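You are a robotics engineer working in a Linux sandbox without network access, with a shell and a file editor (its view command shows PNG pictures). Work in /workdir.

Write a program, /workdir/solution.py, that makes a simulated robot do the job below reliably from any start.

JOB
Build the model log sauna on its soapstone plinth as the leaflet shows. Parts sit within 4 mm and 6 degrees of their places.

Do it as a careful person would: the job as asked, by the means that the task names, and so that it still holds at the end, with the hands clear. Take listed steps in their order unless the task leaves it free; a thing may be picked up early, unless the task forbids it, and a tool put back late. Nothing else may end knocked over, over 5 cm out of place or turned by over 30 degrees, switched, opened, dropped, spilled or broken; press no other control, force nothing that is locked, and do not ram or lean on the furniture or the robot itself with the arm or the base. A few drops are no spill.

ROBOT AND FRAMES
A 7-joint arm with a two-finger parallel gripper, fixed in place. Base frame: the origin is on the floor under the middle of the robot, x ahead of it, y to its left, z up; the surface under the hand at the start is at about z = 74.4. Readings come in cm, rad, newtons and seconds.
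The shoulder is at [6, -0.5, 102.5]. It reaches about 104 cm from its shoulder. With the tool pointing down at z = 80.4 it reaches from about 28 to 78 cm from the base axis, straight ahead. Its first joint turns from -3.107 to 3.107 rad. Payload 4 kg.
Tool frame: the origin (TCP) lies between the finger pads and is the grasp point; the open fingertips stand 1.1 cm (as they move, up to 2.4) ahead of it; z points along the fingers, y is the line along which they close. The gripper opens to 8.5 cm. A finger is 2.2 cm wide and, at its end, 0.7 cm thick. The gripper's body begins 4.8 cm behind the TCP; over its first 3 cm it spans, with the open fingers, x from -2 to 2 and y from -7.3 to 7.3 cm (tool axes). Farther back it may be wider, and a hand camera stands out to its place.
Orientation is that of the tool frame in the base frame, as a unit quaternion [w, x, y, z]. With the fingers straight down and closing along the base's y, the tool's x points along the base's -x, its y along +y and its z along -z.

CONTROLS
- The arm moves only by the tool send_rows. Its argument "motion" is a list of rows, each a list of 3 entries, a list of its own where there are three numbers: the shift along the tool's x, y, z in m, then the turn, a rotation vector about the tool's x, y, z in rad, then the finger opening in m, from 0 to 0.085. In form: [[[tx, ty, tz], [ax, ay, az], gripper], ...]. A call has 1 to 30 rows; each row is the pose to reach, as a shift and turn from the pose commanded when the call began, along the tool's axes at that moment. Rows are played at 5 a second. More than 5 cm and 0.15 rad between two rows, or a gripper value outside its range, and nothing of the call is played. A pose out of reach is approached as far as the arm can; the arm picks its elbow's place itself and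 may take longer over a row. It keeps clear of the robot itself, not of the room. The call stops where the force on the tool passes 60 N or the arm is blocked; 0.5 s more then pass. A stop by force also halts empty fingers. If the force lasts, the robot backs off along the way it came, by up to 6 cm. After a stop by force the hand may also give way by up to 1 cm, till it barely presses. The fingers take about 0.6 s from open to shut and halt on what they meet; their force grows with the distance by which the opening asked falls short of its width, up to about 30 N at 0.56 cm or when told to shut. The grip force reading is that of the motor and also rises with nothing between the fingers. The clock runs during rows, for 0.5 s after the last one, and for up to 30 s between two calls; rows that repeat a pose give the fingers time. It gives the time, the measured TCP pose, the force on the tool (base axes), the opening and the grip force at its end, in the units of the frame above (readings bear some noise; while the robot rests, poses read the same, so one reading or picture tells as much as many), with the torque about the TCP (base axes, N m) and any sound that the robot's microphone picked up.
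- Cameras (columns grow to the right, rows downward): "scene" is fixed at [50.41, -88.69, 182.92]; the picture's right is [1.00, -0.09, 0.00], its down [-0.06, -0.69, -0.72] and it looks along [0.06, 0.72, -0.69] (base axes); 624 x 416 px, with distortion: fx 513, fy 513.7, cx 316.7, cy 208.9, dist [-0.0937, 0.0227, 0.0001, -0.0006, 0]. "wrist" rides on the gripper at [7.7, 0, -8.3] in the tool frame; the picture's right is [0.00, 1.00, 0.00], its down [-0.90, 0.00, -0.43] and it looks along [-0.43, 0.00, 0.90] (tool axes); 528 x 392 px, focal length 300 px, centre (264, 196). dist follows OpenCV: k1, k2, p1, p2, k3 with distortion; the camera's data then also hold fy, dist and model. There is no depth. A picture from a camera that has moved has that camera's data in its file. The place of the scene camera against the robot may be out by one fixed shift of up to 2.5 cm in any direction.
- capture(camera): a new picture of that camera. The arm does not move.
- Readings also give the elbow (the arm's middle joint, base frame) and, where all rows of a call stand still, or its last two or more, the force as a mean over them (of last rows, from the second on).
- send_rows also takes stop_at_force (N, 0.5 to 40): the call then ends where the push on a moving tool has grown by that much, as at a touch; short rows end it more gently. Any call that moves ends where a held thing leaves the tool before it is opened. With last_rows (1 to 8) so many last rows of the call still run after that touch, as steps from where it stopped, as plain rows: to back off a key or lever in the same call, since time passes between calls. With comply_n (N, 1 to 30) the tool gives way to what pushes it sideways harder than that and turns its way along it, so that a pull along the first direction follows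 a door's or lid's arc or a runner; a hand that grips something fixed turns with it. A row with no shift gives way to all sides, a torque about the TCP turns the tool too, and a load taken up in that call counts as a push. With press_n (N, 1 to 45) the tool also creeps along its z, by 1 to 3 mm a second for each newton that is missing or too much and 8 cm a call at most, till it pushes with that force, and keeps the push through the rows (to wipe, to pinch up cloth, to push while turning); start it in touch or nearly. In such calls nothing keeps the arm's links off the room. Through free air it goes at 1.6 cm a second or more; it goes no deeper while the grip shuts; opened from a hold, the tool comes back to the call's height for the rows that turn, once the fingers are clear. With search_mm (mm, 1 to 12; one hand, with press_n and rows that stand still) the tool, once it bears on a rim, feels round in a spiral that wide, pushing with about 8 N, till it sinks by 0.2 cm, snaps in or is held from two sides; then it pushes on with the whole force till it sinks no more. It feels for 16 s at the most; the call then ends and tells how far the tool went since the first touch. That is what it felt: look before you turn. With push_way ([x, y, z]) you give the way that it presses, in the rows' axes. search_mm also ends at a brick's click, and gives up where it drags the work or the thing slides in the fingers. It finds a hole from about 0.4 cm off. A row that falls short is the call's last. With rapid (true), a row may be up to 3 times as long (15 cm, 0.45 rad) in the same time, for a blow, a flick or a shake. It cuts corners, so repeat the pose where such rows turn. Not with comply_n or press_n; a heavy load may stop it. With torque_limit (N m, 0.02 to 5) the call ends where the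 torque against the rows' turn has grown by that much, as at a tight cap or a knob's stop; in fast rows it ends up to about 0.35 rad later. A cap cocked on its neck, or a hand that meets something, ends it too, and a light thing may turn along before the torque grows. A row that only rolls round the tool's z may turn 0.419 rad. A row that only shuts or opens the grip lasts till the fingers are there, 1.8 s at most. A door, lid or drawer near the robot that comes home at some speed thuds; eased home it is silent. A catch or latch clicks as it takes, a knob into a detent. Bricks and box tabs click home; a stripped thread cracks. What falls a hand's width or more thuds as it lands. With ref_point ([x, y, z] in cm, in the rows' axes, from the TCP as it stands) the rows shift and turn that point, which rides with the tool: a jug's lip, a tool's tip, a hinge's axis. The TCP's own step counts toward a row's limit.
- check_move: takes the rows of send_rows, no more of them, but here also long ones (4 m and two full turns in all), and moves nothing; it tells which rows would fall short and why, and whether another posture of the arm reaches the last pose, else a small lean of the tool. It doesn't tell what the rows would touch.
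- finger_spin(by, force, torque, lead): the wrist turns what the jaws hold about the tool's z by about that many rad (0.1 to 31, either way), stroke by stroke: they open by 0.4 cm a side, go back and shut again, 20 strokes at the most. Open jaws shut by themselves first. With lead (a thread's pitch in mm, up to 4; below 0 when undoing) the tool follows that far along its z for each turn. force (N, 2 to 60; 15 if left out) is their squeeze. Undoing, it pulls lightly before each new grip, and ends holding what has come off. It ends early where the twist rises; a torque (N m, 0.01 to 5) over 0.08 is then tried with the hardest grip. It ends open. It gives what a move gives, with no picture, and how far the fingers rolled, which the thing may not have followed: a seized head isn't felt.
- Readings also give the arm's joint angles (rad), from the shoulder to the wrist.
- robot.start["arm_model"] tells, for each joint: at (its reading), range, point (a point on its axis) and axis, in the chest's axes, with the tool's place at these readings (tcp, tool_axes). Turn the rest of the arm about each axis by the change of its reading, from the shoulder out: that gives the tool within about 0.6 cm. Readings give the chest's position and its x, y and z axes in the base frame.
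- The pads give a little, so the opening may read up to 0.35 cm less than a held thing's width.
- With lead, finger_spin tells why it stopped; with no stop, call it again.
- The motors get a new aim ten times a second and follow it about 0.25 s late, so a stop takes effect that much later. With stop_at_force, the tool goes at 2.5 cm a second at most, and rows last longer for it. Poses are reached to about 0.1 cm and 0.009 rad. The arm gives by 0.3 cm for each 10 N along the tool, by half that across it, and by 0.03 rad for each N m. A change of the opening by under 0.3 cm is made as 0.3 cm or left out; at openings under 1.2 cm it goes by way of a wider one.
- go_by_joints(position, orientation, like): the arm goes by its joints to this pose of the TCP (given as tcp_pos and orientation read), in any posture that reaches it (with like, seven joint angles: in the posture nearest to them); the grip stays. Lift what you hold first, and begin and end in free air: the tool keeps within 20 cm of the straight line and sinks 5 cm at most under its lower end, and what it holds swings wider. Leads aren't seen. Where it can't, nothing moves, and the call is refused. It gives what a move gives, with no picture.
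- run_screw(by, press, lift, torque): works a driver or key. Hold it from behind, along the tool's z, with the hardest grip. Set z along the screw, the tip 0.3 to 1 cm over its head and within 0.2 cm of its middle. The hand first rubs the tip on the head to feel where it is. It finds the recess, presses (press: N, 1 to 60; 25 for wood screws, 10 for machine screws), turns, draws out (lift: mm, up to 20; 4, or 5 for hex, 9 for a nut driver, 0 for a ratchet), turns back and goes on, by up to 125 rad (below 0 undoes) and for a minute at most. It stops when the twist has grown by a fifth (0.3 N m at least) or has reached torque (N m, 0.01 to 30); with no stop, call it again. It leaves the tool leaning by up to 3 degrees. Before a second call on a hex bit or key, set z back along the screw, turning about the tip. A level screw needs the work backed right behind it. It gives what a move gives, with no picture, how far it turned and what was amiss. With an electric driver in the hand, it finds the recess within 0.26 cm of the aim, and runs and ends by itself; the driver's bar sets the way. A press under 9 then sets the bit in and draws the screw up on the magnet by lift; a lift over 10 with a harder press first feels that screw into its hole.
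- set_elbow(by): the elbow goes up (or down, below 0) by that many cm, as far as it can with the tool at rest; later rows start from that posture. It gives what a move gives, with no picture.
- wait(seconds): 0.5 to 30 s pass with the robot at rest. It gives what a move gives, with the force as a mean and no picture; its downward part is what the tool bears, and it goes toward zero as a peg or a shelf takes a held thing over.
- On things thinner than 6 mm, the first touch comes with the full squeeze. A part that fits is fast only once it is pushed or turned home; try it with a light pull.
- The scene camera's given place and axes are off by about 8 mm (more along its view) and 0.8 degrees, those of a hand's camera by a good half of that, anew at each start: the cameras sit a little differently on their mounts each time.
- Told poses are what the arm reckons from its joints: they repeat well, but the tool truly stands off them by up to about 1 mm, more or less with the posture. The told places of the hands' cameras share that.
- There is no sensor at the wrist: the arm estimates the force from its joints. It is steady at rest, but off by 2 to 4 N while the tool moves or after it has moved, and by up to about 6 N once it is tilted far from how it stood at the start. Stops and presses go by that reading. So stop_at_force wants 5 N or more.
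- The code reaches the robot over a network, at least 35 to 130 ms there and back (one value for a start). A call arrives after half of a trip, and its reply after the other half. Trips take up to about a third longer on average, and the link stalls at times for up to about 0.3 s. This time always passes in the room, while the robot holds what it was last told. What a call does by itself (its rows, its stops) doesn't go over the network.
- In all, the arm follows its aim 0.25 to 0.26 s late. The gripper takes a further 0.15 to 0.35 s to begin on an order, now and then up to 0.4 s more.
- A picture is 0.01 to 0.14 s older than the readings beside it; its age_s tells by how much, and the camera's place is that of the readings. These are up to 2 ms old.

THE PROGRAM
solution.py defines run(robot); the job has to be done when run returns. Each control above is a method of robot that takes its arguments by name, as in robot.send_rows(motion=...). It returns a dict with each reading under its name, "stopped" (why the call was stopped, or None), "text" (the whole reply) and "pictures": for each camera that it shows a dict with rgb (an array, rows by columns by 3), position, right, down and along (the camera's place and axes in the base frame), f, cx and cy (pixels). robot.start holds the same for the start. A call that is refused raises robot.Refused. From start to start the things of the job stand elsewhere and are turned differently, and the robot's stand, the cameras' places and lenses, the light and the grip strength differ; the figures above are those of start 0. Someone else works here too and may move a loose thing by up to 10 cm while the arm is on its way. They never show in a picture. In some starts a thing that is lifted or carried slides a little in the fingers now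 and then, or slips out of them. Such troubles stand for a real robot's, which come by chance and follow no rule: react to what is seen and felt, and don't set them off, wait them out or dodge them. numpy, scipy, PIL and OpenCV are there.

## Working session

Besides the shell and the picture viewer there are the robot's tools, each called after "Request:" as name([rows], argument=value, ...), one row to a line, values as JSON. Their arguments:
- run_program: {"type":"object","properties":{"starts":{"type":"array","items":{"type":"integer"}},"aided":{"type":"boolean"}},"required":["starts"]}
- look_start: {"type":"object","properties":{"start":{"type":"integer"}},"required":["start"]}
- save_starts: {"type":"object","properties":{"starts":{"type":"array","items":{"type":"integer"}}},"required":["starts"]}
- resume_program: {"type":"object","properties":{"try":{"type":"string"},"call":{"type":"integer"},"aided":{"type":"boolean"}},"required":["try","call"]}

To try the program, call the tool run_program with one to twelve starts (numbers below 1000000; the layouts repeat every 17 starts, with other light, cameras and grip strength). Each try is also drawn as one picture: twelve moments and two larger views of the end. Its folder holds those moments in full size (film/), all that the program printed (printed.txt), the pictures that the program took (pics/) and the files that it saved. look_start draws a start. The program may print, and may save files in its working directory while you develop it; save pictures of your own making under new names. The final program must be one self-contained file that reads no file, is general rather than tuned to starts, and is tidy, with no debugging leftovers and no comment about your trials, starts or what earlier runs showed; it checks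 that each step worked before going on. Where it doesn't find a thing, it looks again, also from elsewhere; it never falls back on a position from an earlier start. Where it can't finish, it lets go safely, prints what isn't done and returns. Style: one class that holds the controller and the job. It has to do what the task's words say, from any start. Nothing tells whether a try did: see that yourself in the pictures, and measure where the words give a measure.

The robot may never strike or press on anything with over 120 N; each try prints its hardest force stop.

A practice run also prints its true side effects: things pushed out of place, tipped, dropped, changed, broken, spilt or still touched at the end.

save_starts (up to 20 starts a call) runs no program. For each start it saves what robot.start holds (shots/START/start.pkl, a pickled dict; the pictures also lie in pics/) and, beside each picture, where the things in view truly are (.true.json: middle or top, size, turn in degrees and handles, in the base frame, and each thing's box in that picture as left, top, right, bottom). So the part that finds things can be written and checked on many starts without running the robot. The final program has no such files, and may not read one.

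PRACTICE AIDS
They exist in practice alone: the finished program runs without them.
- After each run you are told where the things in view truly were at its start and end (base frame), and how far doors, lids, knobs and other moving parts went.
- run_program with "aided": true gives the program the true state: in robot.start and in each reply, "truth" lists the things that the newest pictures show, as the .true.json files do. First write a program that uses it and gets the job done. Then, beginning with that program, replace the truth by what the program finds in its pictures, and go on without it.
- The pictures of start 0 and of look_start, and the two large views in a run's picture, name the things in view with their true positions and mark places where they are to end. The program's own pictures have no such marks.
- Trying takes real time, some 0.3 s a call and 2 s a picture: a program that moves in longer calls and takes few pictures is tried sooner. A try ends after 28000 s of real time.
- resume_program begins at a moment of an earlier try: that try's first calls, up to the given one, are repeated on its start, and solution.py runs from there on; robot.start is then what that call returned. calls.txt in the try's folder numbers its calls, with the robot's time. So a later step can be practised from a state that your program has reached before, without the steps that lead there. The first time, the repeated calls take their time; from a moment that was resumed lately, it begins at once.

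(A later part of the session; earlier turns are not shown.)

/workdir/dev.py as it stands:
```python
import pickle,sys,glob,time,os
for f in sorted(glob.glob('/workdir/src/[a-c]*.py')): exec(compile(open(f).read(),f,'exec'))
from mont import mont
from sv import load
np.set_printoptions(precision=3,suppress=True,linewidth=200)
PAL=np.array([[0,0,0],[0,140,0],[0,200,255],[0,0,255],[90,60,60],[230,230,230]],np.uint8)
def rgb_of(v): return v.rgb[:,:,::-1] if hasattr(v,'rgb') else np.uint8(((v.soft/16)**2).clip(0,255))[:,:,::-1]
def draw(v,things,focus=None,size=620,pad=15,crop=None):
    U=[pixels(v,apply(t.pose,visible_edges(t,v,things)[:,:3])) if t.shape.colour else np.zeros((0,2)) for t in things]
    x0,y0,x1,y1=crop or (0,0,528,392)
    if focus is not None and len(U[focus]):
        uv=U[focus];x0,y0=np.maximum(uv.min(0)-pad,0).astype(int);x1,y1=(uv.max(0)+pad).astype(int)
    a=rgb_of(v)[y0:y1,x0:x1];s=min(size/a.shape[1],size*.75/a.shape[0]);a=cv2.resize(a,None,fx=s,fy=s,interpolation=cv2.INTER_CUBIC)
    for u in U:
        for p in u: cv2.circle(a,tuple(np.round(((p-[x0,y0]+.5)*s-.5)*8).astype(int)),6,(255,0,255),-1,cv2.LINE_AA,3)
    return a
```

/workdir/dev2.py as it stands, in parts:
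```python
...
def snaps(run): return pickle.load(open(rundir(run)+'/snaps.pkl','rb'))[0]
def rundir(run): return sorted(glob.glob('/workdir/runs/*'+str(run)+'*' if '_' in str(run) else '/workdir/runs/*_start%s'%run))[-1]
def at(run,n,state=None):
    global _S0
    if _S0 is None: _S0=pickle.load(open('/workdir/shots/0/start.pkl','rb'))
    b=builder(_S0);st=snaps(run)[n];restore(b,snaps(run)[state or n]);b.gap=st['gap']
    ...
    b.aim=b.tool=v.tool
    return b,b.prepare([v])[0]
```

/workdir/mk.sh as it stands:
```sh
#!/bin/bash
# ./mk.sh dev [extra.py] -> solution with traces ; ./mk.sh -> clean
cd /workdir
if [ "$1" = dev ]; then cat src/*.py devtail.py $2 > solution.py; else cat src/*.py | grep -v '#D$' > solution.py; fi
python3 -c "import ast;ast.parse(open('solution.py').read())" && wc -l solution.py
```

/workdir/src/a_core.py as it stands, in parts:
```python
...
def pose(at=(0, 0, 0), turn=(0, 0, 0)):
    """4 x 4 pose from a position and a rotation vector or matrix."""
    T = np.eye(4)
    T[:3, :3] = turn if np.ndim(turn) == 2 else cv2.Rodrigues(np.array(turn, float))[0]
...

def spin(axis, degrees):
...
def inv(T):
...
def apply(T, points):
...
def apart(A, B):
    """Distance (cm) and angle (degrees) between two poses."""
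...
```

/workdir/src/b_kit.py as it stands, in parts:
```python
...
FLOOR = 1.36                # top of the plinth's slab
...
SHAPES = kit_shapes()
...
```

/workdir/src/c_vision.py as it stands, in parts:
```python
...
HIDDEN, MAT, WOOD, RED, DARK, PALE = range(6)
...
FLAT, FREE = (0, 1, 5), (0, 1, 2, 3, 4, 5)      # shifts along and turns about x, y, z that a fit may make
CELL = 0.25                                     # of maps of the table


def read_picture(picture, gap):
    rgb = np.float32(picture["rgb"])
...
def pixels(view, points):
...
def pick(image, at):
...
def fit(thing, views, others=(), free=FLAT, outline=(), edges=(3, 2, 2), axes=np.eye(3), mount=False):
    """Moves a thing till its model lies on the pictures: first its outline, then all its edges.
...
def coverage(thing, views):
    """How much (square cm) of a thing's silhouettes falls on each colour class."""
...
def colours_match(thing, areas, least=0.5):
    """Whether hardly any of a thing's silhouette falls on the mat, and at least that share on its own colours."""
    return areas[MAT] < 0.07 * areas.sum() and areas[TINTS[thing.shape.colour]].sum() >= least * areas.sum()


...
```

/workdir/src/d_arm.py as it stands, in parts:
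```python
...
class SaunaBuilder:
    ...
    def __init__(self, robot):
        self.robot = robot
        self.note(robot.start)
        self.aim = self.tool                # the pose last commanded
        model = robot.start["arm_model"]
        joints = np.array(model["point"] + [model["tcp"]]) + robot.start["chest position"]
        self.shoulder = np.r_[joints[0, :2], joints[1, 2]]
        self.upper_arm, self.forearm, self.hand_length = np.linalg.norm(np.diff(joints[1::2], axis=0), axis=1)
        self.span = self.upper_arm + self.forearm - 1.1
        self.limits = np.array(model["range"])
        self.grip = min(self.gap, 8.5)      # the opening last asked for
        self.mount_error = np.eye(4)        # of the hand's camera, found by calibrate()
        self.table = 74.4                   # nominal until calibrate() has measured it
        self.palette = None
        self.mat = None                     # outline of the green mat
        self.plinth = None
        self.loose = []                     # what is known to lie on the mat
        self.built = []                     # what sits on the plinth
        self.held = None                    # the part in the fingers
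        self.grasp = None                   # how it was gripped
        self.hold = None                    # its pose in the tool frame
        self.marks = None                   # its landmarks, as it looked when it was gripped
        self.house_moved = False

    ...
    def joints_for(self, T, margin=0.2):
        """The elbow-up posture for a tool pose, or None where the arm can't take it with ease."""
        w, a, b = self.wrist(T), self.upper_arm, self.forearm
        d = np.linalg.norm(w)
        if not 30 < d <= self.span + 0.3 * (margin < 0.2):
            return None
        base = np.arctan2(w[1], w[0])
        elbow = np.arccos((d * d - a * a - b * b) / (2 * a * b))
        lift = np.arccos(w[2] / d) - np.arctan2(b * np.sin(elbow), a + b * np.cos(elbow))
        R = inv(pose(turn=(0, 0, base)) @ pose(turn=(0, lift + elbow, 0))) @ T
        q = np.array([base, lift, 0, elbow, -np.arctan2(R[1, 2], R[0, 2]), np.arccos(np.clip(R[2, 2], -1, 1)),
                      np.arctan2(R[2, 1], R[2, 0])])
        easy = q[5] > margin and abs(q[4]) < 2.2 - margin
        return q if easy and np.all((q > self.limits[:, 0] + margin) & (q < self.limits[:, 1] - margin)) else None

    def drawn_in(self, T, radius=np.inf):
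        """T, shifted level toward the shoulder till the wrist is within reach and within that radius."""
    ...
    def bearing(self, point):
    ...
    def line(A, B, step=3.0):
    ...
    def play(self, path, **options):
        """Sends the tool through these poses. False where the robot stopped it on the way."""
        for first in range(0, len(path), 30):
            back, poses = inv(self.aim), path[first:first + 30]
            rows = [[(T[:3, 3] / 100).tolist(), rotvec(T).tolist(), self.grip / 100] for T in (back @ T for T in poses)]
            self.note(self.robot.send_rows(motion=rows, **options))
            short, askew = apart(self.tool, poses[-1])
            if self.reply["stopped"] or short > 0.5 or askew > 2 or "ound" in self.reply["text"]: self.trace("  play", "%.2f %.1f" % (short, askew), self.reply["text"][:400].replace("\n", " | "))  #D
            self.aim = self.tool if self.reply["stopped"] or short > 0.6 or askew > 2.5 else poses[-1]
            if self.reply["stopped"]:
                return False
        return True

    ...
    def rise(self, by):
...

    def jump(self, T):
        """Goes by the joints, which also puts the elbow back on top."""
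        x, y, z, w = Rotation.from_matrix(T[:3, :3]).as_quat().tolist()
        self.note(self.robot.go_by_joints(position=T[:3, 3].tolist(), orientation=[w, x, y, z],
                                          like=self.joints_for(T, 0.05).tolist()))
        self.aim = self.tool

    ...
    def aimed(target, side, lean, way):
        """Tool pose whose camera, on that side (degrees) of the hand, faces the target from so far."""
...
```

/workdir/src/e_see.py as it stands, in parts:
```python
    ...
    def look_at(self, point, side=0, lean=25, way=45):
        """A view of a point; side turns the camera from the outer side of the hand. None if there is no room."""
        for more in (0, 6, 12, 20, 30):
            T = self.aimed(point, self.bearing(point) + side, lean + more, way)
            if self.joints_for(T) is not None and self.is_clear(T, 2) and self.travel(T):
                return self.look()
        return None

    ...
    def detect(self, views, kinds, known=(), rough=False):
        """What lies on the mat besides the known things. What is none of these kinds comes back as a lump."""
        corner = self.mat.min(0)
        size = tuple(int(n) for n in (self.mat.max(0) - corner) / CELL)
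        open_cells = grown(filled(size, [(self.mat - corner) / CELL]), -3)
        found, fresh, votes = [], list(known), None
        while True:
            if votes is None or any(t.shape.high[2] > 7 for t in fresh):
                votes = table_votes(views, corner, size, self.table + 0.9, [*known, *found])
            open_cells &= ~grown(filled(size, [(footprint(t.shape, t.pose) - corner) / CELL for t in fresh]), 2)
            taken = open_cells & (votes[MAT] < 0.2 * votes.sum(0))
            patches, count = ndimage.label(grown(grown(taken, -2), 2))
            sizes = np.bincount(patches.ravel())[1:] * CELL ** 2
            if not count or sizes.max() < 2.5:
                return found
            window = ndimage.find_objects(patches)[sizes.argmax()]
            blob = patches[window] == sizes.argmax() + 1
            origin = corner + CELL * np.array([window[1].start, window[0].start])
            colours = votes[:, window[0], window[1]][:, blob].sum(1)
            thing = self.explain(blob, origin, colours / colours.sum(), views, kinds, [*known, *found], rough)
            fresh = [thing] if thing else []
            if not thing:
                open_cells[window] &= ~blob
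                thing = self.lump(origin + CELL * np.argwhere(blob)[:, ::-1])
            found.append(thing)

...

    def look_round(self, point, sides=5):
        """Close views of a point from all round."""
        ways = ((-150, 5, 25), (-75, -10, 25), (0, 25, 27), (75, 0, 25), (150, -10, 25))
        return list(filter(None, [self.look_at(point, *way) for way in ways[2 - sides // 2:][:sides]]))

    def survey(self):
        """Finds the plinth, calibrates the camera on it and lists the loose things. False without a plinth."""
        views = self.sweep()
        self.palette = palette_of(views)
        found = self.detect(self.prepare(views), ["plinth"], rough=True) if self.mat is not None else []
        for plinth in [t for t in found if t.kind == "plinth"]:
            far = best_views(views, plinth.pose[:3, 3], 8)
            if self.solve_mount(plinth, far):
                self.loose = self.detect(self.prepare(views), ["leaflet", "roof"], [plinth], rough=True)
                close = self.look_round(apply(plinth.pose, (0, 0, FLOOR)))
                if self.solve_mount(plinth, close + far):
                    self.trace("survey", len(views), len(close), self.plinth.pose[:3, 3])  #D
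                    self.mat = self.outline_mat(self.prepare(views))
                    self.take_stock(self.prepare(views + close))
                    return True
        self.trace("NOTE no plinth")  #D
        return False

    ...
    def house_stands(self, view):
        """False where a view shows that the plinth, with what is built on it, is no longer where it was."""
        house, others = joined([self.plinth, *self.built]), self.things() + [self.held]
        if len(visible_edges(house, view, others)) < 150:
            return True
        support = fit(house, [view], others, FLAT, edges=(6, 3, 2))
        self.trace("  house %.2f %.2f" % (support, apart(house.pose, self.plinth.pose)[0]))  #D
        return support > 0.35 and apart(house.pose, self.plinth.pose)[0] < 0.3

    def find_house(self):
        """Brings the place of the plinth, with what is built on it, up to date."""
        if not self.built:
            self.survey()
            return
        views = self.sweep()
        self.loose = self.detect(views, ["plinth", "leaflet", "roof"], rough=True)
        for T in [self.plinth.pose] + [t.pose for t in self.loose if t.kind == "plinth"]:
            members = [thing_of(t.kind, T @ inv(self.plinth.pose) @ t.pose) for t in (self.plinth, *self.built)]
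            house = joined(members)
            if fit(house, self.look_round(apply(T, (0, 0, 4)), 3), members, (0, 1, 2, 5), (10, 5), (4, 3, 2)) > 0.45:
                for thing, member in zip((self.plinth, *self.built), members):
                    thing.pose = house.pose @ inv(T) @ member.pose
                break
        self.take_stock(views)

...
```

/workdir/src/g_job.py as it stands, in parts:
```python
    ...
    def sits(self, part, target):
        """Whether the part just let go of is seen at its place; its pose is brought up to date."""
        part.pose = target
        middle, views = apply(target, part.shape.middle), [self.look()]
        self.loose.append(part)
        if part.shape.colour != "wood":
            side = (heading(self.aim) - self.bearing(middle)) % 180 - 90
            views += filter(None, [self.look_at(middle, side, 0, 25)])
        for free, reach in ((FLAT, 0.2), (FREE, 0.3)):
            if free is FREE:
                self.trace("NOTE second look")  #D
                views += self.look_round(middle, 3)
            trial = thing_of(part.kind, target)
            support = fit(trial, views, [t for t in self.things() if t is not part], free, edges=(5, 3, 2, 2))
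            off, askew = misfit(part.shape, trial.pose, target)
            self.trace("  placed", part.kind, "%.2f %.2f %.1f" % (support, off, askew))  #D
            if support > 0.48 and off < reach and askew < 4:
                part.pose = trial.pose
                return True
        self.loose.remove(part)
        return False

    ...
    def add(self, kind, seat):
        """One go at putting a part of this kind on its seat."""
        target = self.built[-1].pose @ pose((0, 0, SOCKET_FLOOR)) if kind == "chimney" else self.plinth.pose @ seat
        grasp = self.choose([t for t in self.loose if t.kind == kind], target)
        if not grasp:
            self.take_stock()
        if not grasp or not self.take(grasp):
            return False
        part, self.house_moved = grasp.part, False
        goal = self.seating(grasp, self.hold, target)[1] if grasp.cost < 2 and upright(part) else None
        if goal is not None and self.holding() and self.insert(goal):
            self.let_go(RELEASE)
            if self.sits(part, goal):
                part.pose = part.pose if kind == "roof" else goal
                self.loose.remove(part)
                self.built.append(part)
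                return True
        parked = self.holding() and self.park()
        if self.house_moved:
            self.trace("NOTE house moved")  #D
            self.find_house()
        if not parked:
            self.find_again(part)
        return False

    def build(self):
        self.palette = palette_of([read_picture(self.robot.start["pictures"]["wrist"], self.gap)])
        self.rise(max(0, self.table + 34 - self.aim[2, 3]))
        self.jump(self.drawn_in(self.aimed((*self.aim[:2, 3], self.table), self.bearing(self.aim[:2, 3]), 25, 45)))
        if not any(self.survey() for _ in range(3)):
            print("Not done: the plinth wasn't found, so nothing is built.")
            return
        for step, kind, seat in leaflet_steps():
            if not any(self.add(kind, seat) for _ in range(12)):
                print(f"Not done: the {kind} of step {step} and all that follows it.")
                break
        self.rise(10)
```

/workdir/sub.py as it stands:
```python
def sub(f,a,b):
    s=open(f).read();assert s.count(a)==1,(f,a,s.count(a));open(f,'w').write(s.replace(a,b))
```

View /workdir/v/m.png

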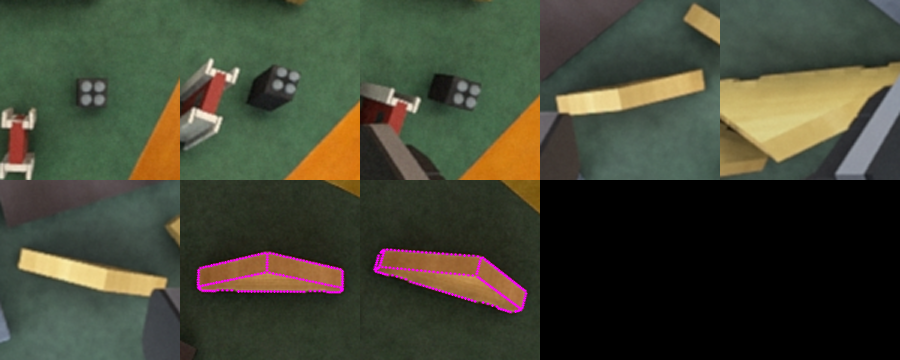

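```bash
cd /workdir && python3 - <<'E'
from sub import sub
sub('src/c_vision.py','areas[MAT] < 0.07 * areas.sum()','areas[MAT] < 0.1 * areas.sum()')
sub('src/e_see.py','''        found, fresh, votes = [], list(known), None
        while True:
            if votes is None or any(t.shape.high[2] > 7 for t in fresh):
''','''        found, fresh, votes = [], list(known), None
        while True:
            if votes is None or any(t.shape.high[2] > 4 for t in fresh):
''')
sub('src/e_see.py','for more in (0, 6, 12, 20, 30):','for more in (0, 6, -6, 12, -12, 20, -20, 30, -30):')
sub('src/e_see.py','''    def look_round(self, point, sides=5):
        """Close views of a point from all round."""
        ways = ((-150, 5, 25), (-75, -10, 25), (0, 25, 27), (75, 0, 25), (150, -10, 25))
        return list(filter(None, [self.look_at(point, *way) for way in ways[2 - sides // 2:][:sides]]))
''','''    def look_round(self, point, ways=THREE_SIDES):
        return list(filter(None, [self.look_at(point, *way) for way in ways]))
''')
sub('src/e_see.py','self.look_round(apply(plinth.pose, (0, 0, FLOOR)))','self.look_round(apply(plinth.pose, (0, 0, FLOOR)), ALL_SIDES)')
sub('src/e_see.py','self.look_round(apply(T, (0, 0, 4)), 3)','self.look_round(apply(T, (0, 0, 4)))')
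sub('src/g_job.py','self.look_round(middle, 3)','self.look_round(middle)')
sub('src/c_vision.py','''CELL = 0.25                                     # of maps of the table
''','''CELL = 0.25                                     # of maps of the table
THREE_SIDES = ((-75, -10, 25), (0, 25, 27), (75, 0, 25))        # close views: side, lean and distance
ALL_SIDES = ((-150, 5, 25), (-85, -25, 25), (-75, 42, 28), (0, 25, 27), (75, 42, 28), (85, -25, 25), (150, 5, 25))
''')
sub('src/e_see.py','''        support = fit(house, [view], others, FLAT, edges=(6, 3, 2))
        self.trace("  house %.2f %.2f" % (support, apart(house.pose, self.plinth.pose)[0]))  #D
        return support > 0.35 and apart(house.pose, self.plinth.pose)[0] < 0.3
''','''        in_place = colours_match(house, coverage(house, [view]), 0)
        support = fit(house, [view], others, FLAT, edges=(6, 3, 2))
        self.trace("  house %.2f %.2f" % (support, apart(house.pose, self.plinth.pose)[0]), in_place)  #D
        return in_place and support > 0.18 and (support < 0.4 or apart(house.pose, self.plinth.pose)[0] < 0.3)
''')
sub('src/d_arm.py','easy = q[5] > margin and','easy = q[1] > margin - 0.1 and q[5] > margin and')
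sub('src/d_arm.py','''        """Sends the tool through these poses. False where the robot stopped it on the way."""''','''        """Sends the tool through these poses. False where it is stopped on the way or falls short."""''')
sub('src/d_arm.py','''            if self.reply["stopped"]:
                return False''','''            if self.reply["stopped"] or short > 1.5 or askew > 5:
                return False''')
sub('src/d_arm.py','''        for first in range(0, len(path), 30):
            back, poses = inv(self.aim), path[first:first + 30]
''','''        while path:
            path = self.line(self.aim, path[0], 4.8) + path[1:]
            back, poses, path = inv(self.aim), path[:30], path[30:]
''')
sub('src/d_arm.py','''    def jump(self, T):
        """Goes by the joints, which also puts the elbow back on top."""
''','''    def stand_by(self):
        """Takes the hand high over the table and, going by the joints, puts the elbow on top."""
        self.rise(max(0, self.table + 36 - self.aim[2, 3]))
        T = pose((*self.shoulder[:2], self.table + 36)) @ spin("z", self.bearing(self.aim[:3, 3])) @ pose((45, 0, 0)) @ spin("x", 180)
''')
sub('src/g_job.py','''        self.rise(max(0, self.table + 34 - self.aim[2, 3]))
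        self.jump(self.drawn_in(self.aimed((*self.aim[:2, 3], self.table), self.bearing(self.aim[:2, 3]), 25, 45)))
''','''        self.stand_by()
''')
sub('src/g_job.py','''        target = self.built[-1].pose @''','''        self.trace("  q", np.array(self.reply["joint angles"]))  #D
        if abs(self.reply["joint angles"][2]) > 1.1:
            self.trace("NOTE posture")  #D
            self.stand_by()
        target = self.built[-1].pose @''')
sub('src/d_arm.py','found by calibrate()','found by survey()')
sub('src/d_arm.py','until calibrate()','until survey()')
E
./mk.sh dev; grep -h ' play ' runs/01[23]_*/trace.txt | grep -o 'elbow: [^|]*| [^j][^|]*' | cut -d'|' -f2 | cut -c1-50 | sort | uniq -c | head
```

```text
1395 solution.py
     10  out of reach, approached as far as the arm can: r
```

```bash
cd /workdir
python3 - <<'E'
from dev2 import *
np.set_printoptions(precision=2,suppress=True)
for run in ('013_start122','013_start123','013_start136','013_start132','013_start120'):
  L=open(rundir(run)+'/trace.txt').read().split('\n')
  for kind in ('door','stove'):
    n=[int(l.split()[0]) for l in L if 'confirm '+kind in l][-1];ns=list(snaps(run));b,v=at(run,n,ns[ns.index(n)+1])
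    t=[t for t in b.loose if t.kind==kind][0];eye=apply(inv(t.pose),v.camera[:3,3])
    if kind=='door':
        P=np.array([(x,.61*np.sign(eye[1]),z) for x in np.arange(-1.2,1.21,.05) for z in np.arange(1,6.1,.05)]);l=pick(v.labels,pixels(v,apply(t.pose,P)))
        Q=P[l!=RED];print(run,eye,np.percentile(Q,[3,97],axis=0).ravel() if len(Q) else None,np.bincount(l,minlength=6))
    else:
        o=[]
        for z in (3.3,3.6,3.9):
          P=np.array([(x,y,z) for x in (-.8,-.6,-.4,.4,.6,.8) for y in (-.8,-.6,-.4,.4,.6,.8)]);o.append((pick(v.labels,pixels(v,apply(t.pose,P)))==PALE).mean())
        print('  stove',np.array(o))
print({k:[r[2,:3].round(1) for r in s.rests] for k,s in SHAPES.items() if s.colour!='stone'})
E
```

```text
013_start122 [ 0.07 -8.09 23.03] [-0.6  -0.61  4.15  0.63 -0.61  5.25] [   0  153    0 4414  431    0]
  stove [0.61 0.83 1.  ]
013_start123 [-0.28 -7.96 22.21] [-0.6  -0.61  4.1   0.6  -0.61  5.15] [   0  231    0 4459  308    0]
  stove [0.61 0.78 0.94]
013_start136 [-4.7  -0.09 24.18] [-1.2  -0.61  2.35 -0.95 -0.61  3.99] [   0    0    0 4855    0  143]
  stove [0.67 0.78 0.94]
013_start132 [ 0.15 -7.61 22.29] [-0.6  -0.61  4.05  0.6  -0.61  5.15] [   0  216    0 4397  385    0]
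  stove [0.97 1.   0.97]
013_start120 [-0.21 -6.86 23.75] [-0.6  -0.61  4.    0.65 -0.61  5.2 ] [   0    0    0 4301  697    0]
  stove [0.94 1.   1.  ]
{'long log': [array([0., 0., 1.]), array([0., 1., 0.])], 'short log': [array([0., 0., 1.]), array([0., 1., 0.])], 'stub log': [array([0., 0., 1.]), array([1., 0., 0.]), array([0., 1., 0.]), array([-1.,  0.,  0.])], 'gable': [array([0., 0., 1.]), array([0., 1., 0.]), array([ 0.5,  0. , -0.9])], 'roof': [array([0., 0., 1.]), array([1., 0., 0.]), array([ 0. ,  0.7, -0.7]), array([-0.,  0., -1.])], 'door': [array([0., 0., 1.]), array([1., 0., 0.]), array([0., 1., 0.]), array([-0.,  0., -1.])], 'stove': [array([0., 0., 1.]), array([1., 0., 0.]), array([-0.,  0., -1.])], 'chimney': [array([0., 0., 1.]), array([1. , 0. , 0.1]), array([-0.,  0., -1.])]}
```

```bash
cd /workdir && ls && cat mk.sh && wc -l src/*.py && cat src/a_core.py src/b_kit.py
```

```text
a_core_geofit.py
base.py
cal.pkl
cols.pkl
det.pkl
dev.py
dev2.py
devtail.py
dims.json
ev.sh
exp1.py
geofit.py
mk.sh
mont.py
o1.txt
o2.txt
pics
runs
shots
show.py
solution.py
src
start0
sub.py
sv.py
t1.py
t10.py
t11.py
t12.py
t13.py
t14.py
t15.py
t16.py
t17.py
t18.py
t19.py
t2.py
t20.py
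t21.py
t22.py
t23.py
t24.py
t25.py
t3.py
t4.py
t5.py
t6.py
t7.py
t8.py
t9.py
t_col.py
tools.py
top.py
trk_104.pkl
trk_111.pkl
v
#!/bin/bash
# ./mk.sh dev [extra.py] -> solution with traces ; ./mk.sh -> clean
cd /workdir
if [ "$1" = dev ]; then cat src/*.py devtail.py $2 > solution.py; else cat src/*.py | grep -v '#D$' > solution.py; fi
python3 -c "import ast;ast.parse(open('solution.py').read())" && wc -l solution.py
  138 src/a_core.py
  202 src/b_kit.py
  302 src/c_vision.py
  180 src/d_arm.py
  238 src/e_see.py
  115 src/f_plan.py
  180 src/g_job.py
    4 src/z_run.py
 1359 total
import functools
import itertools
from collections import Counter
from types import SimpleNamespace

import cv2
import numpy as np
from scipy import ndimage
from scipy.spatial import ConvexHull
from scipy.spatial.transform import Rotation

# ---------------------------------------------------------------- poses


def pose(at=(0, 0, 0), turn=(0, 0, 0)):
    """4 x 4 pose from a position and a rotation vector or matrix."""
    T = np.eye(4)
    T[:3, :3] = turn if np.ndim(turn) == 2 else cv2.Rodrigues(np.array(turn, float))[0]
    T[:3, 3] = at
    return T


def spin(axis, degrees):
    return pose(turn=np.eye(3)["xyz".index(axis)] * np.radians(degrees))


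def inv(T):
    return pose(-T[:3, :3].T @ T[:3, 3], T[:3, :3].T)


def apply(T, points):
    return np.asarray(points, float) @ T[:3, :3].T + T[:3, 3]


def unit(vector):
    return np.asarray(vector, float) / np.linalg.norm(vector)


def raised(T, by):
    return pose((0, 0, by)) @ T


def rotvec(R):
    return Rotation.from_matrix(R[:3, :3]).as_rotvec()


def heading(T):
    return np.degrees(np.arctan2(T[1, 0], T[0, 0]))


def apart(A, B):
    """Distance (cm) and angle (degrees) between two poses."""
    return np.linalg.norm(A[:3, 3] - B[:3, 3]), np.degrees(np.linalg.norm(rotvec(inv(A) @ B)))


def between(A, B, share):
    turn = pose(turn=rotvec(inv(A) @ B) * share)[:3, :3]
    return pose(A[:3, 3] + (B[:3, 3] - A[:3, 3]) * share, A[:3, :3] @ turn)


def slides(shifts, drops, swings):
    """Every combination of a shift along x, one along z and a turn about y (degrees): its amounts and its pose."""
    amounts = np.array(list(itertools.product(shifts, drops, swings)))
    poses = np.tile(np.eye(4), (len(amounts), 1, 1))
    poses[:, :3, :3] = Rotation.from_rotvec(np.radians(amounts[:, 2:]) * (0, 1, 0)).as_matrix()
    poses[:, [0, 2], 3] = amounts[:, :2]
    return amounts, poses


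# ---------------------------------------------------------------- solids made of convex pieces


def box(x, y, z):
    """Corners of a box; each side is a (low, high) pair or a half width."""
    return np.array(list(itertools.product(*[s if np.ndim(s) else (-s, s) for s in (x, y, z)])), float)


def face_planes(pieces):
    """The planes of each piece, padded to one length with planes that exclude nothing."""
    sets = [np.unique(ConvexHull(v).equations.round(5) + 0.0, axis=0) for v in pieces]
    planes = np.tile([0, 0, 0, -1e3], (len(sets), max(map(len, sets)), 1))
    for row, found in zip(planes, sets):
        row[:len(found)] = found
    return planes.astype(np.float32)


def plane_heights(planes, points):
    flat = planes.reshape(-1, 4)
    return (np.float32(points) @ flat[:, :3].T + flat[:, 3]).reshape(-1, *planes.shape[:2])


def distance(planes, points):
    """Lower bound on the distance of points from a solid, below 0 inside."""
    return plane_heights(planes, points).max(2).min(1)


def ray_entries(planes, eye, points):
    """For the rays eye -> point, the share of the way at which each piece is entered (inf: missed)."""
    start = plane_heights(planes, [eye])
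    slope = plane_heights(planes, points) - start
    with np.errstate(divide="ignore", invalid="ignore"):
        cross = -start / slope
    enter = np.where(slope < 0, cross, 0).max(2)
    leave = np.where(slope >= 0, cross, np.inf).min(2)
    return np.where((enter < leave) & (leave > 0), enter, np.inf)


def creases(vertices):
    """The edges of a convex piece: two corner indices and the normals of the two faces."""
    hull = ConvexHull(vertices)
    for a, others in enumerate(hull.neighbors):
        for b in others:
            if a < b and hull.equations[a, :3] @ hull.equations[b, :3] < 0.97:
                i, j = sorted(set(hull.simplices[a]) & set(hull.simplices[b]))
                yield i, j, hull.equations[a, :3], hull.equations[b, :3]


def edge_samples(pieces, planes, spacing=0.25):
    """Points on the edges that show on the outside of a solid: place, direction and the two faces' normals."""
    rows = []
    for v in pieces:
        for i, j, n1, n2 in creases(v):
            length = np.linalg.norm(v[j] - v[i])
            if length < 0.45:
                continue
            count = int(round(min(length, 2 * np.sqrt(length)) / spacing))
            share = (np.arange(count) + 0.75) / (count + 0.5)
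            way = (v[j] - v[i]) / length
            at = v[i] + share[:, None] * (v[j] - v[i])
            bare, walled = [], []
            for n, other in ((n1, n2), (n2, n1)):
                out = other - n * (other @ n)
                out *= 0.03 / np.linalg.norm(out)
                bare.append(distance(planes, at + 0.02 * n - out) > 0)
                walled.append(distance(planes, at + 0.02 * n + out) < 0)
            shows = bare[0] & bare[1] | bare[0] & walled[0] | bare[1] & walled[1]
            rows += [np.r_[p, way, n1, n2] for p in at[shows]]
    return np.array(rows)


def resting_poses(corners, middle, same):
    """The ways in which a shape can lie on a level top, upright first; its middle is over the origin."""
    rests, downs = [], []
    for plane in sorted(face_planes([corners])[0].astype(float), key=lambda p: p[2]):
        turn = Rotation.align_vectors([[0, 0, -1]], [plane[:3]])[0].as_matrix()
        T = pose((*-(turn @ middle)[:2], -plane[3]), turn)
        placed = apply(T, corners)
        foot = cv2.convexHull(np.float32(placed[placed[:, 2] < 0.03, :2]))
        steady = cv2.pointPolygonTest(foot, (0, 0), True) > 0.2 * apply(T, middle)[2]
        if steady and all(down @ S[:3, :3] @ plane[:3] < 0.98 for down in downs for S in same):
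            rests.append(T)
            downs.append(plane[:3])
    return rests


def solid(pieces, colour=None, turns=2, flips=False):
    """A rigid shape. It looks the same after 1 / turns of a turn about z and, with flips, upside down."""
    planes = face_planes(pieces)
    corners = np.vstack(pieces)
    low, high = corners.min(0), corners.max(0)
    middle = (low + high) / 2
    wire = np.vstack([np.linspace(v[i], v[j], 2 + int(np.linalg.norm(v[j] - v[i]) / 0.6))
                      for v in pieces for i, j, _, _ in creases(v)])
    shape = SimpleNamespace(pieces=pieces, planes=planes, corners=corners, low=low, high=high, middle=middle,
                            core=planes + np.float32([0, 0, 0, 0.004]), bounds=face_planes([box(*zip(low, high))]),
                            wire=np.unique(wire.round(3), axis=0), colour=colour)
    shape.same = [spin("z", 360 * k / turns) @ pose((0, 0, f * high[2])) @ spin("x", 180 * f)
                  for f in range(1 + flips) for k in range(turns)]
    if colour:
        shape.edges = edge_samples(pieces, planes)
        shape.rests = resting_poses(corners, middle, shape.same)
    return shape


def room_between(a, A, b, B, cap):
    """Free room between the solid a at A and the solid b at B, told up to cap; below 0 they overlap."""
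    room = cap
    for first, second, T in ((a, b, inv(B) @ A), (b, a, inv(A) @ B)):
        points = apply(T, first.wire)
        near = points[((points > second.low - cap) & (points < second.high + cap)).all(1)]
        if len(near):
            room = min(room, float(distance(second.planes, near).min()))
    return room


# ---------------------------------------------------------------- the kit (cm; origin under a part's middle)

FLOOR = 1.36                # top of the plinth's slab
WALL_X, WALL_Y = 6.8, 4.5   # the walls' middle planes, from the middle of the house
COURSE = 1.3                # rise from one layer of logs to the next
NOTCH = 0.98                # half the width of a notch
HEARTH = (2.8, 0.8)         # middle of the red frame that takes the stove
SOCKET_FLOOR = 6.87         # where the chimney stands, over the roof's eaves


def log_pieces(x0, x1, notches, half=False):
    """A chamfered log with notches above and below, or the upper half of one."""
    top = 1.28 if half else 2.52
    cuts = [x0] + [x + s * NOTCH for x in notches for s in (-1, 1)] + [x1]
    pieces = [box((x - NOTCH, x + NOTCH), 0.9, (0 if half else 0.6, top - 0.6)) for x in notches]
    for a, b in zip(cuts[::2], cuts[1::2]):
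        pieces.append(np.vstack([box((a, b), 0.9, (0 if half else 0.29, top - 0.29)),
                                 box((a + 0.1, b - 0.1), 0.6, (top,) if half else (0, top))]))
    return pieces


def frame_pieces(outer, inner, z):
    return [box(outer, (inner, outer), z) * (1, s, 1) for s in (1, -1)] + \
           [box((inner, outer), inner, z) * (s, 1, 1) for s in (1, -1)]


def kit_shapes():
    front = log_pieces(-9.5, -2.29, [-WALL_X], True) + log_pieces(2.29, 9.5, [WALL_X], True)
    plinth = [box(10.76, (-8.44, 7.95), (0, FLOOR)), box(1.75, (-8, -6.33), (FLOOR, FLOOR + 0.39))]
    plinth += [v + (0, WALL_Y, FLOOR) for v in log_pieces(-9.5, 9.5, [-WALL_X, WALL_X], True)]
    plinth += [v + (0, -WALL_Y, FLOOR) for v in front]
    plinth += [v + (*HEARTH, FLOOR) for v in frame_pieces(1.81, 1.52, (0, 0.6))]

    flange = np.vstack([box((1.6, 2.9), (0.98, 1.33), (0.4, 6.04)), box((1.6, 2.9), (1.1, 1.33), (0, 6.44))])
    door = [box(1.6, 0.6, (0, 6.42))] + [box((1.6, 2.2), 0.98, (0, 6.42)) * (s, 1, 1) for s in (1, -1)]
    door += [flange * (s, t, 1) for s in (1, -1) for t in (1, -1)]

    cuts = [-7, -WALL_Y - NOTCH, -WALL_Y + NOTCH, WALL_Y - NOTCH, WALL_Y + NOTCH, 7]
    gable = [np.vstack([box(7, 0.9, (0.6, 1.67)), box((0,), 0.9, (5.86,))])]
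    gable += [np.vstack([box((a, b), 0.9, (0.29, 0.6)), box((a + 0.1, b - 0.1), 0.6, (0,))])
              for a, b in zip(cuts[::2], cuts[1::2])]

    slope = np.vstack([box(10, (7.91,), (0,)), box(10, (0,), (4.85,))])
    roof = [np.vstack([slope, slope + (0, 0.31, 0.52)]) * (1, s, 1) for s in (1, -1)]
    roof += [box(10, 0.78, (4.9, SOCKET_FLOOR)), box(1.48, 1.48, (4.3, SOCKET_FLOOR))]
    roof += frame_pieces(1.48, 1.2, (SOCKET_FLOOR, 7.85))

    board = np.vstack([box(21.15, (-9.3, -9), (0.3,)), box(21.15, (5.85, 6.15), (26.3,))])
    return {
        "plinth": solid(plinth, "stone", turns=1),
        "leaflet": solid([board, box(21.15, (-9.1, 10.2), (0, 0.3))], "stone", turns=1),
        "long log": solid(log_pieces(-9.5, 9.5, [-WALL_X, WALL_X]), "wood", flips=True),
        "short log": solid(log_pieces(-7, 7, [-WALL_Y, WALL_Y]), "wood", flips=True),
        "stub log": solid(log_pieces(-3.6, 3.6, [0.9]), "wood", turns=1, flips=True),
        "gable": solid(gable, "wood"),
        "roof": solid(roof, "dark"),
        "door": solid(door, "paint"),
        "stove": solid([box(1.38, 1.38, (0, 3.29))], "dark", turns=4),
        "chimney": solid([box(1.08, 1.08, (0, 4)), box(1.33, 1.33, (4, 4.45))], "dark", turns=4),
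    }


SHAPES = kit_shapes()


def thing_of(kind, T, shape=None):
    return SimpleNamespace(tag=object(), kind=kind, shape=shape or SHAPES[kind], pose=T)


def turns_to_go(kind, T):
    """How often a part that lies so has to be turned over between the pads till it stands upright."""
    rise = max((T @ same)[2, 2] for same in SHAPES[kind].same)
    if rise > 0.9:
        return 0
    return 1 if rise > -0.3 and any(axis < 2 and abs(T[2, axis]) < 0.5 for _, _, axis, _, _ in pinches(kind)) else 2


def upright(thing):
    return any((thing.pose @ same)[2, 2] > 0.999 for same in thing.shape.same)


def leaflet_steps():
    """The leaflet's parts in its order: step number, kind, and pose on the plinth."""
    def layer(k):
        return FLOOR + COURSE * k - 1.26

    def ends(step, kind, k):
        return [(step, kind, pose((s * WALL_X, 0, layer(k))) @ spin("z", 90)) for s in (-1, 1)]

    def sides(step, k):
        return [(step, "stub log", pose((-5.9, -WALL_Y, layer(k))) @ spin("z", 180)),
                (step, "stub log", pose((5.9, -WALL_Y, layer(k)))),
                (step, "long log", pose((0, WALL_Y, layer(k))))]

    eaves = layer(7) + 5.86 - 4.85
    return [(2, "stove", pose((*HEARTH, FLOOR))), (2, "door", pose((0, -WALL_Y, FLOOR))),
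            *ends(3, "short log", 1), *sides(4, 2), *ends(5, "short log", 3), *sides(6, 4),
            *ends(7, "short log", 5), *[(8, "long log", pose((0, s * WALL_Y, layer(6)))) for s in (1, -1)],
            *ends(9, "gable", 7), (10, "roof", pose((0, 0, eaves))),
            (11, "chimney", pose((0, 0, eaves + SOCKET_FLOOR)))]


def pinches(kind):
    """Where the pads can hold a part: cost, point, closing axis, width, and how far the tips go past the point."""
    if kind.endswith("log"):
        spots = {"long log": (0, -1.2, 1.2, -2.4, 2.4, -4.4, 4.4), "short log": (0, -1.1, 1.1, -2.1, 2.1),
                 "stub log": (-1.45,)}[kind]
        return [(0.2 * abs(x), (x, 0, 1.26), axis, width, 0.85) for x in spots for axis, width in ((1, 1.8), (2, 2.5))]
    return {
        "gable": [(0.3 * abs(x), (x, 0, 4 - 0.5 * abs(x)), 1, 1.8, 1.2) for x in (0, -2.2, 2.2, -4.4, 4.4)],
        "door": [(0, (0, 0, 4.9), 1, 1.2, 1.1), (0, (0, 0, 4.4), 0, 5.8, 1.3)]
        + [(1.5, (x, 0, 4.8), 1, 2.66, 1.1) for x in (-2.25, 2.25)],
        "stove": [(0, (0, 0, 2.1), axis, 2.8, 1.05) for axis in (0, 1)],
        "chimney": [(0, (0, 0, 4.2), axis, 2.7, 1.6) for axis in (0, 1)],
        "roof": [(0, (0, 0, 6.9), 1, 2.96, 1.3), (3, (0, 0, 7.6), 0, 2.96, 0.3)],
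    }[kind]


# ---------------------------------------------------------------- the hand (cm, tool frame)

MOUNT = pose((7.7, 0, -8.28), np.array([[0, 1, 0], [-0.9027, 0, -0.4303], [-0.4303, 0, 0.9027]]).T)


def fingertip(gap):
    """How far the fingertips stand ahead of the TCP at this opening."""
    return 1.1 + 5.715 * (np.sqrt(1 - (gap / 11.43 - 0.103) ** 2) - 0.768)


@functools.cache
def hand_shape(gap):
    """Pads, fingers and links (the pieces that the hand's camera sees), then body, camera and wrist."""
    y, z = gap / 2, fingertip(gap)
    pad = box(1.1, (y, y + 0.72), (z - 3.8, z))
    finger = np.vstack([box(0.8, (y + 0.6, y + 1.35), (z - 0.5,)), box(0.8, (y + 0.6, y + 1.6), (z - 2.4,)),
                        box(0.8, (y + 0.6, y + 2.2), (z - 4,))])
    knuckle = np.vstack([box(1.95, (y + 0.1, y + 1.5), (z - 3.9,)), box(1.95, (0.4, 2.2), (-8,))])
    link = np.vstack([box(1.4, (y + 1, y + 3.4), (z - 4.2,)), box(1.4, (3.5, 7.3), (-8,))])
    pieces = [v * (1, s, 1) for v in (pad, finger, knuckle, link) for s in (1, -1)]
    return solid(pieces + [box(2, 2.2, (-8, -4.6)), box(3.8, 4.4, (-14, -7.5)), box((3, 10.5), 4.6, (-14, -7.2)),
                           box((-7.5, 9), 4.8, (-20, -11.5)), box(4.8, 4.8, (-35, -20))])


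FOREARM = solid([box((0, 40), 5, 5)])
TOUCH = 7                   # newtons at which a careful move stops
RELEASE = 0.7               # by how much the fingers open to let go
NUDGES = np.array(list(itertools.product(np.linspace(-0.36, 0.36, 19), np.linspace(-0.28, 0.28, 15), [0])))


def nudges(caught):
    """Sideways shifts for a part that has caught at these offsets, the likeliest to let it drop in first."""
    def within_play(offsets):
        return np.exp(-(np.abs(NUDGES - np.array(offsets)[:, None]).max(2) / 0.095) ** 4)

    belief = np.exp(-np.linalg.norm(NUDGES / (0.11, 0.08, 1), axis=1)) * (1 - 0.9 * within_play(caught)).prod(0)
    return NUDGES[np.argsort(-within_play(NUDGES) @ belief)]
```

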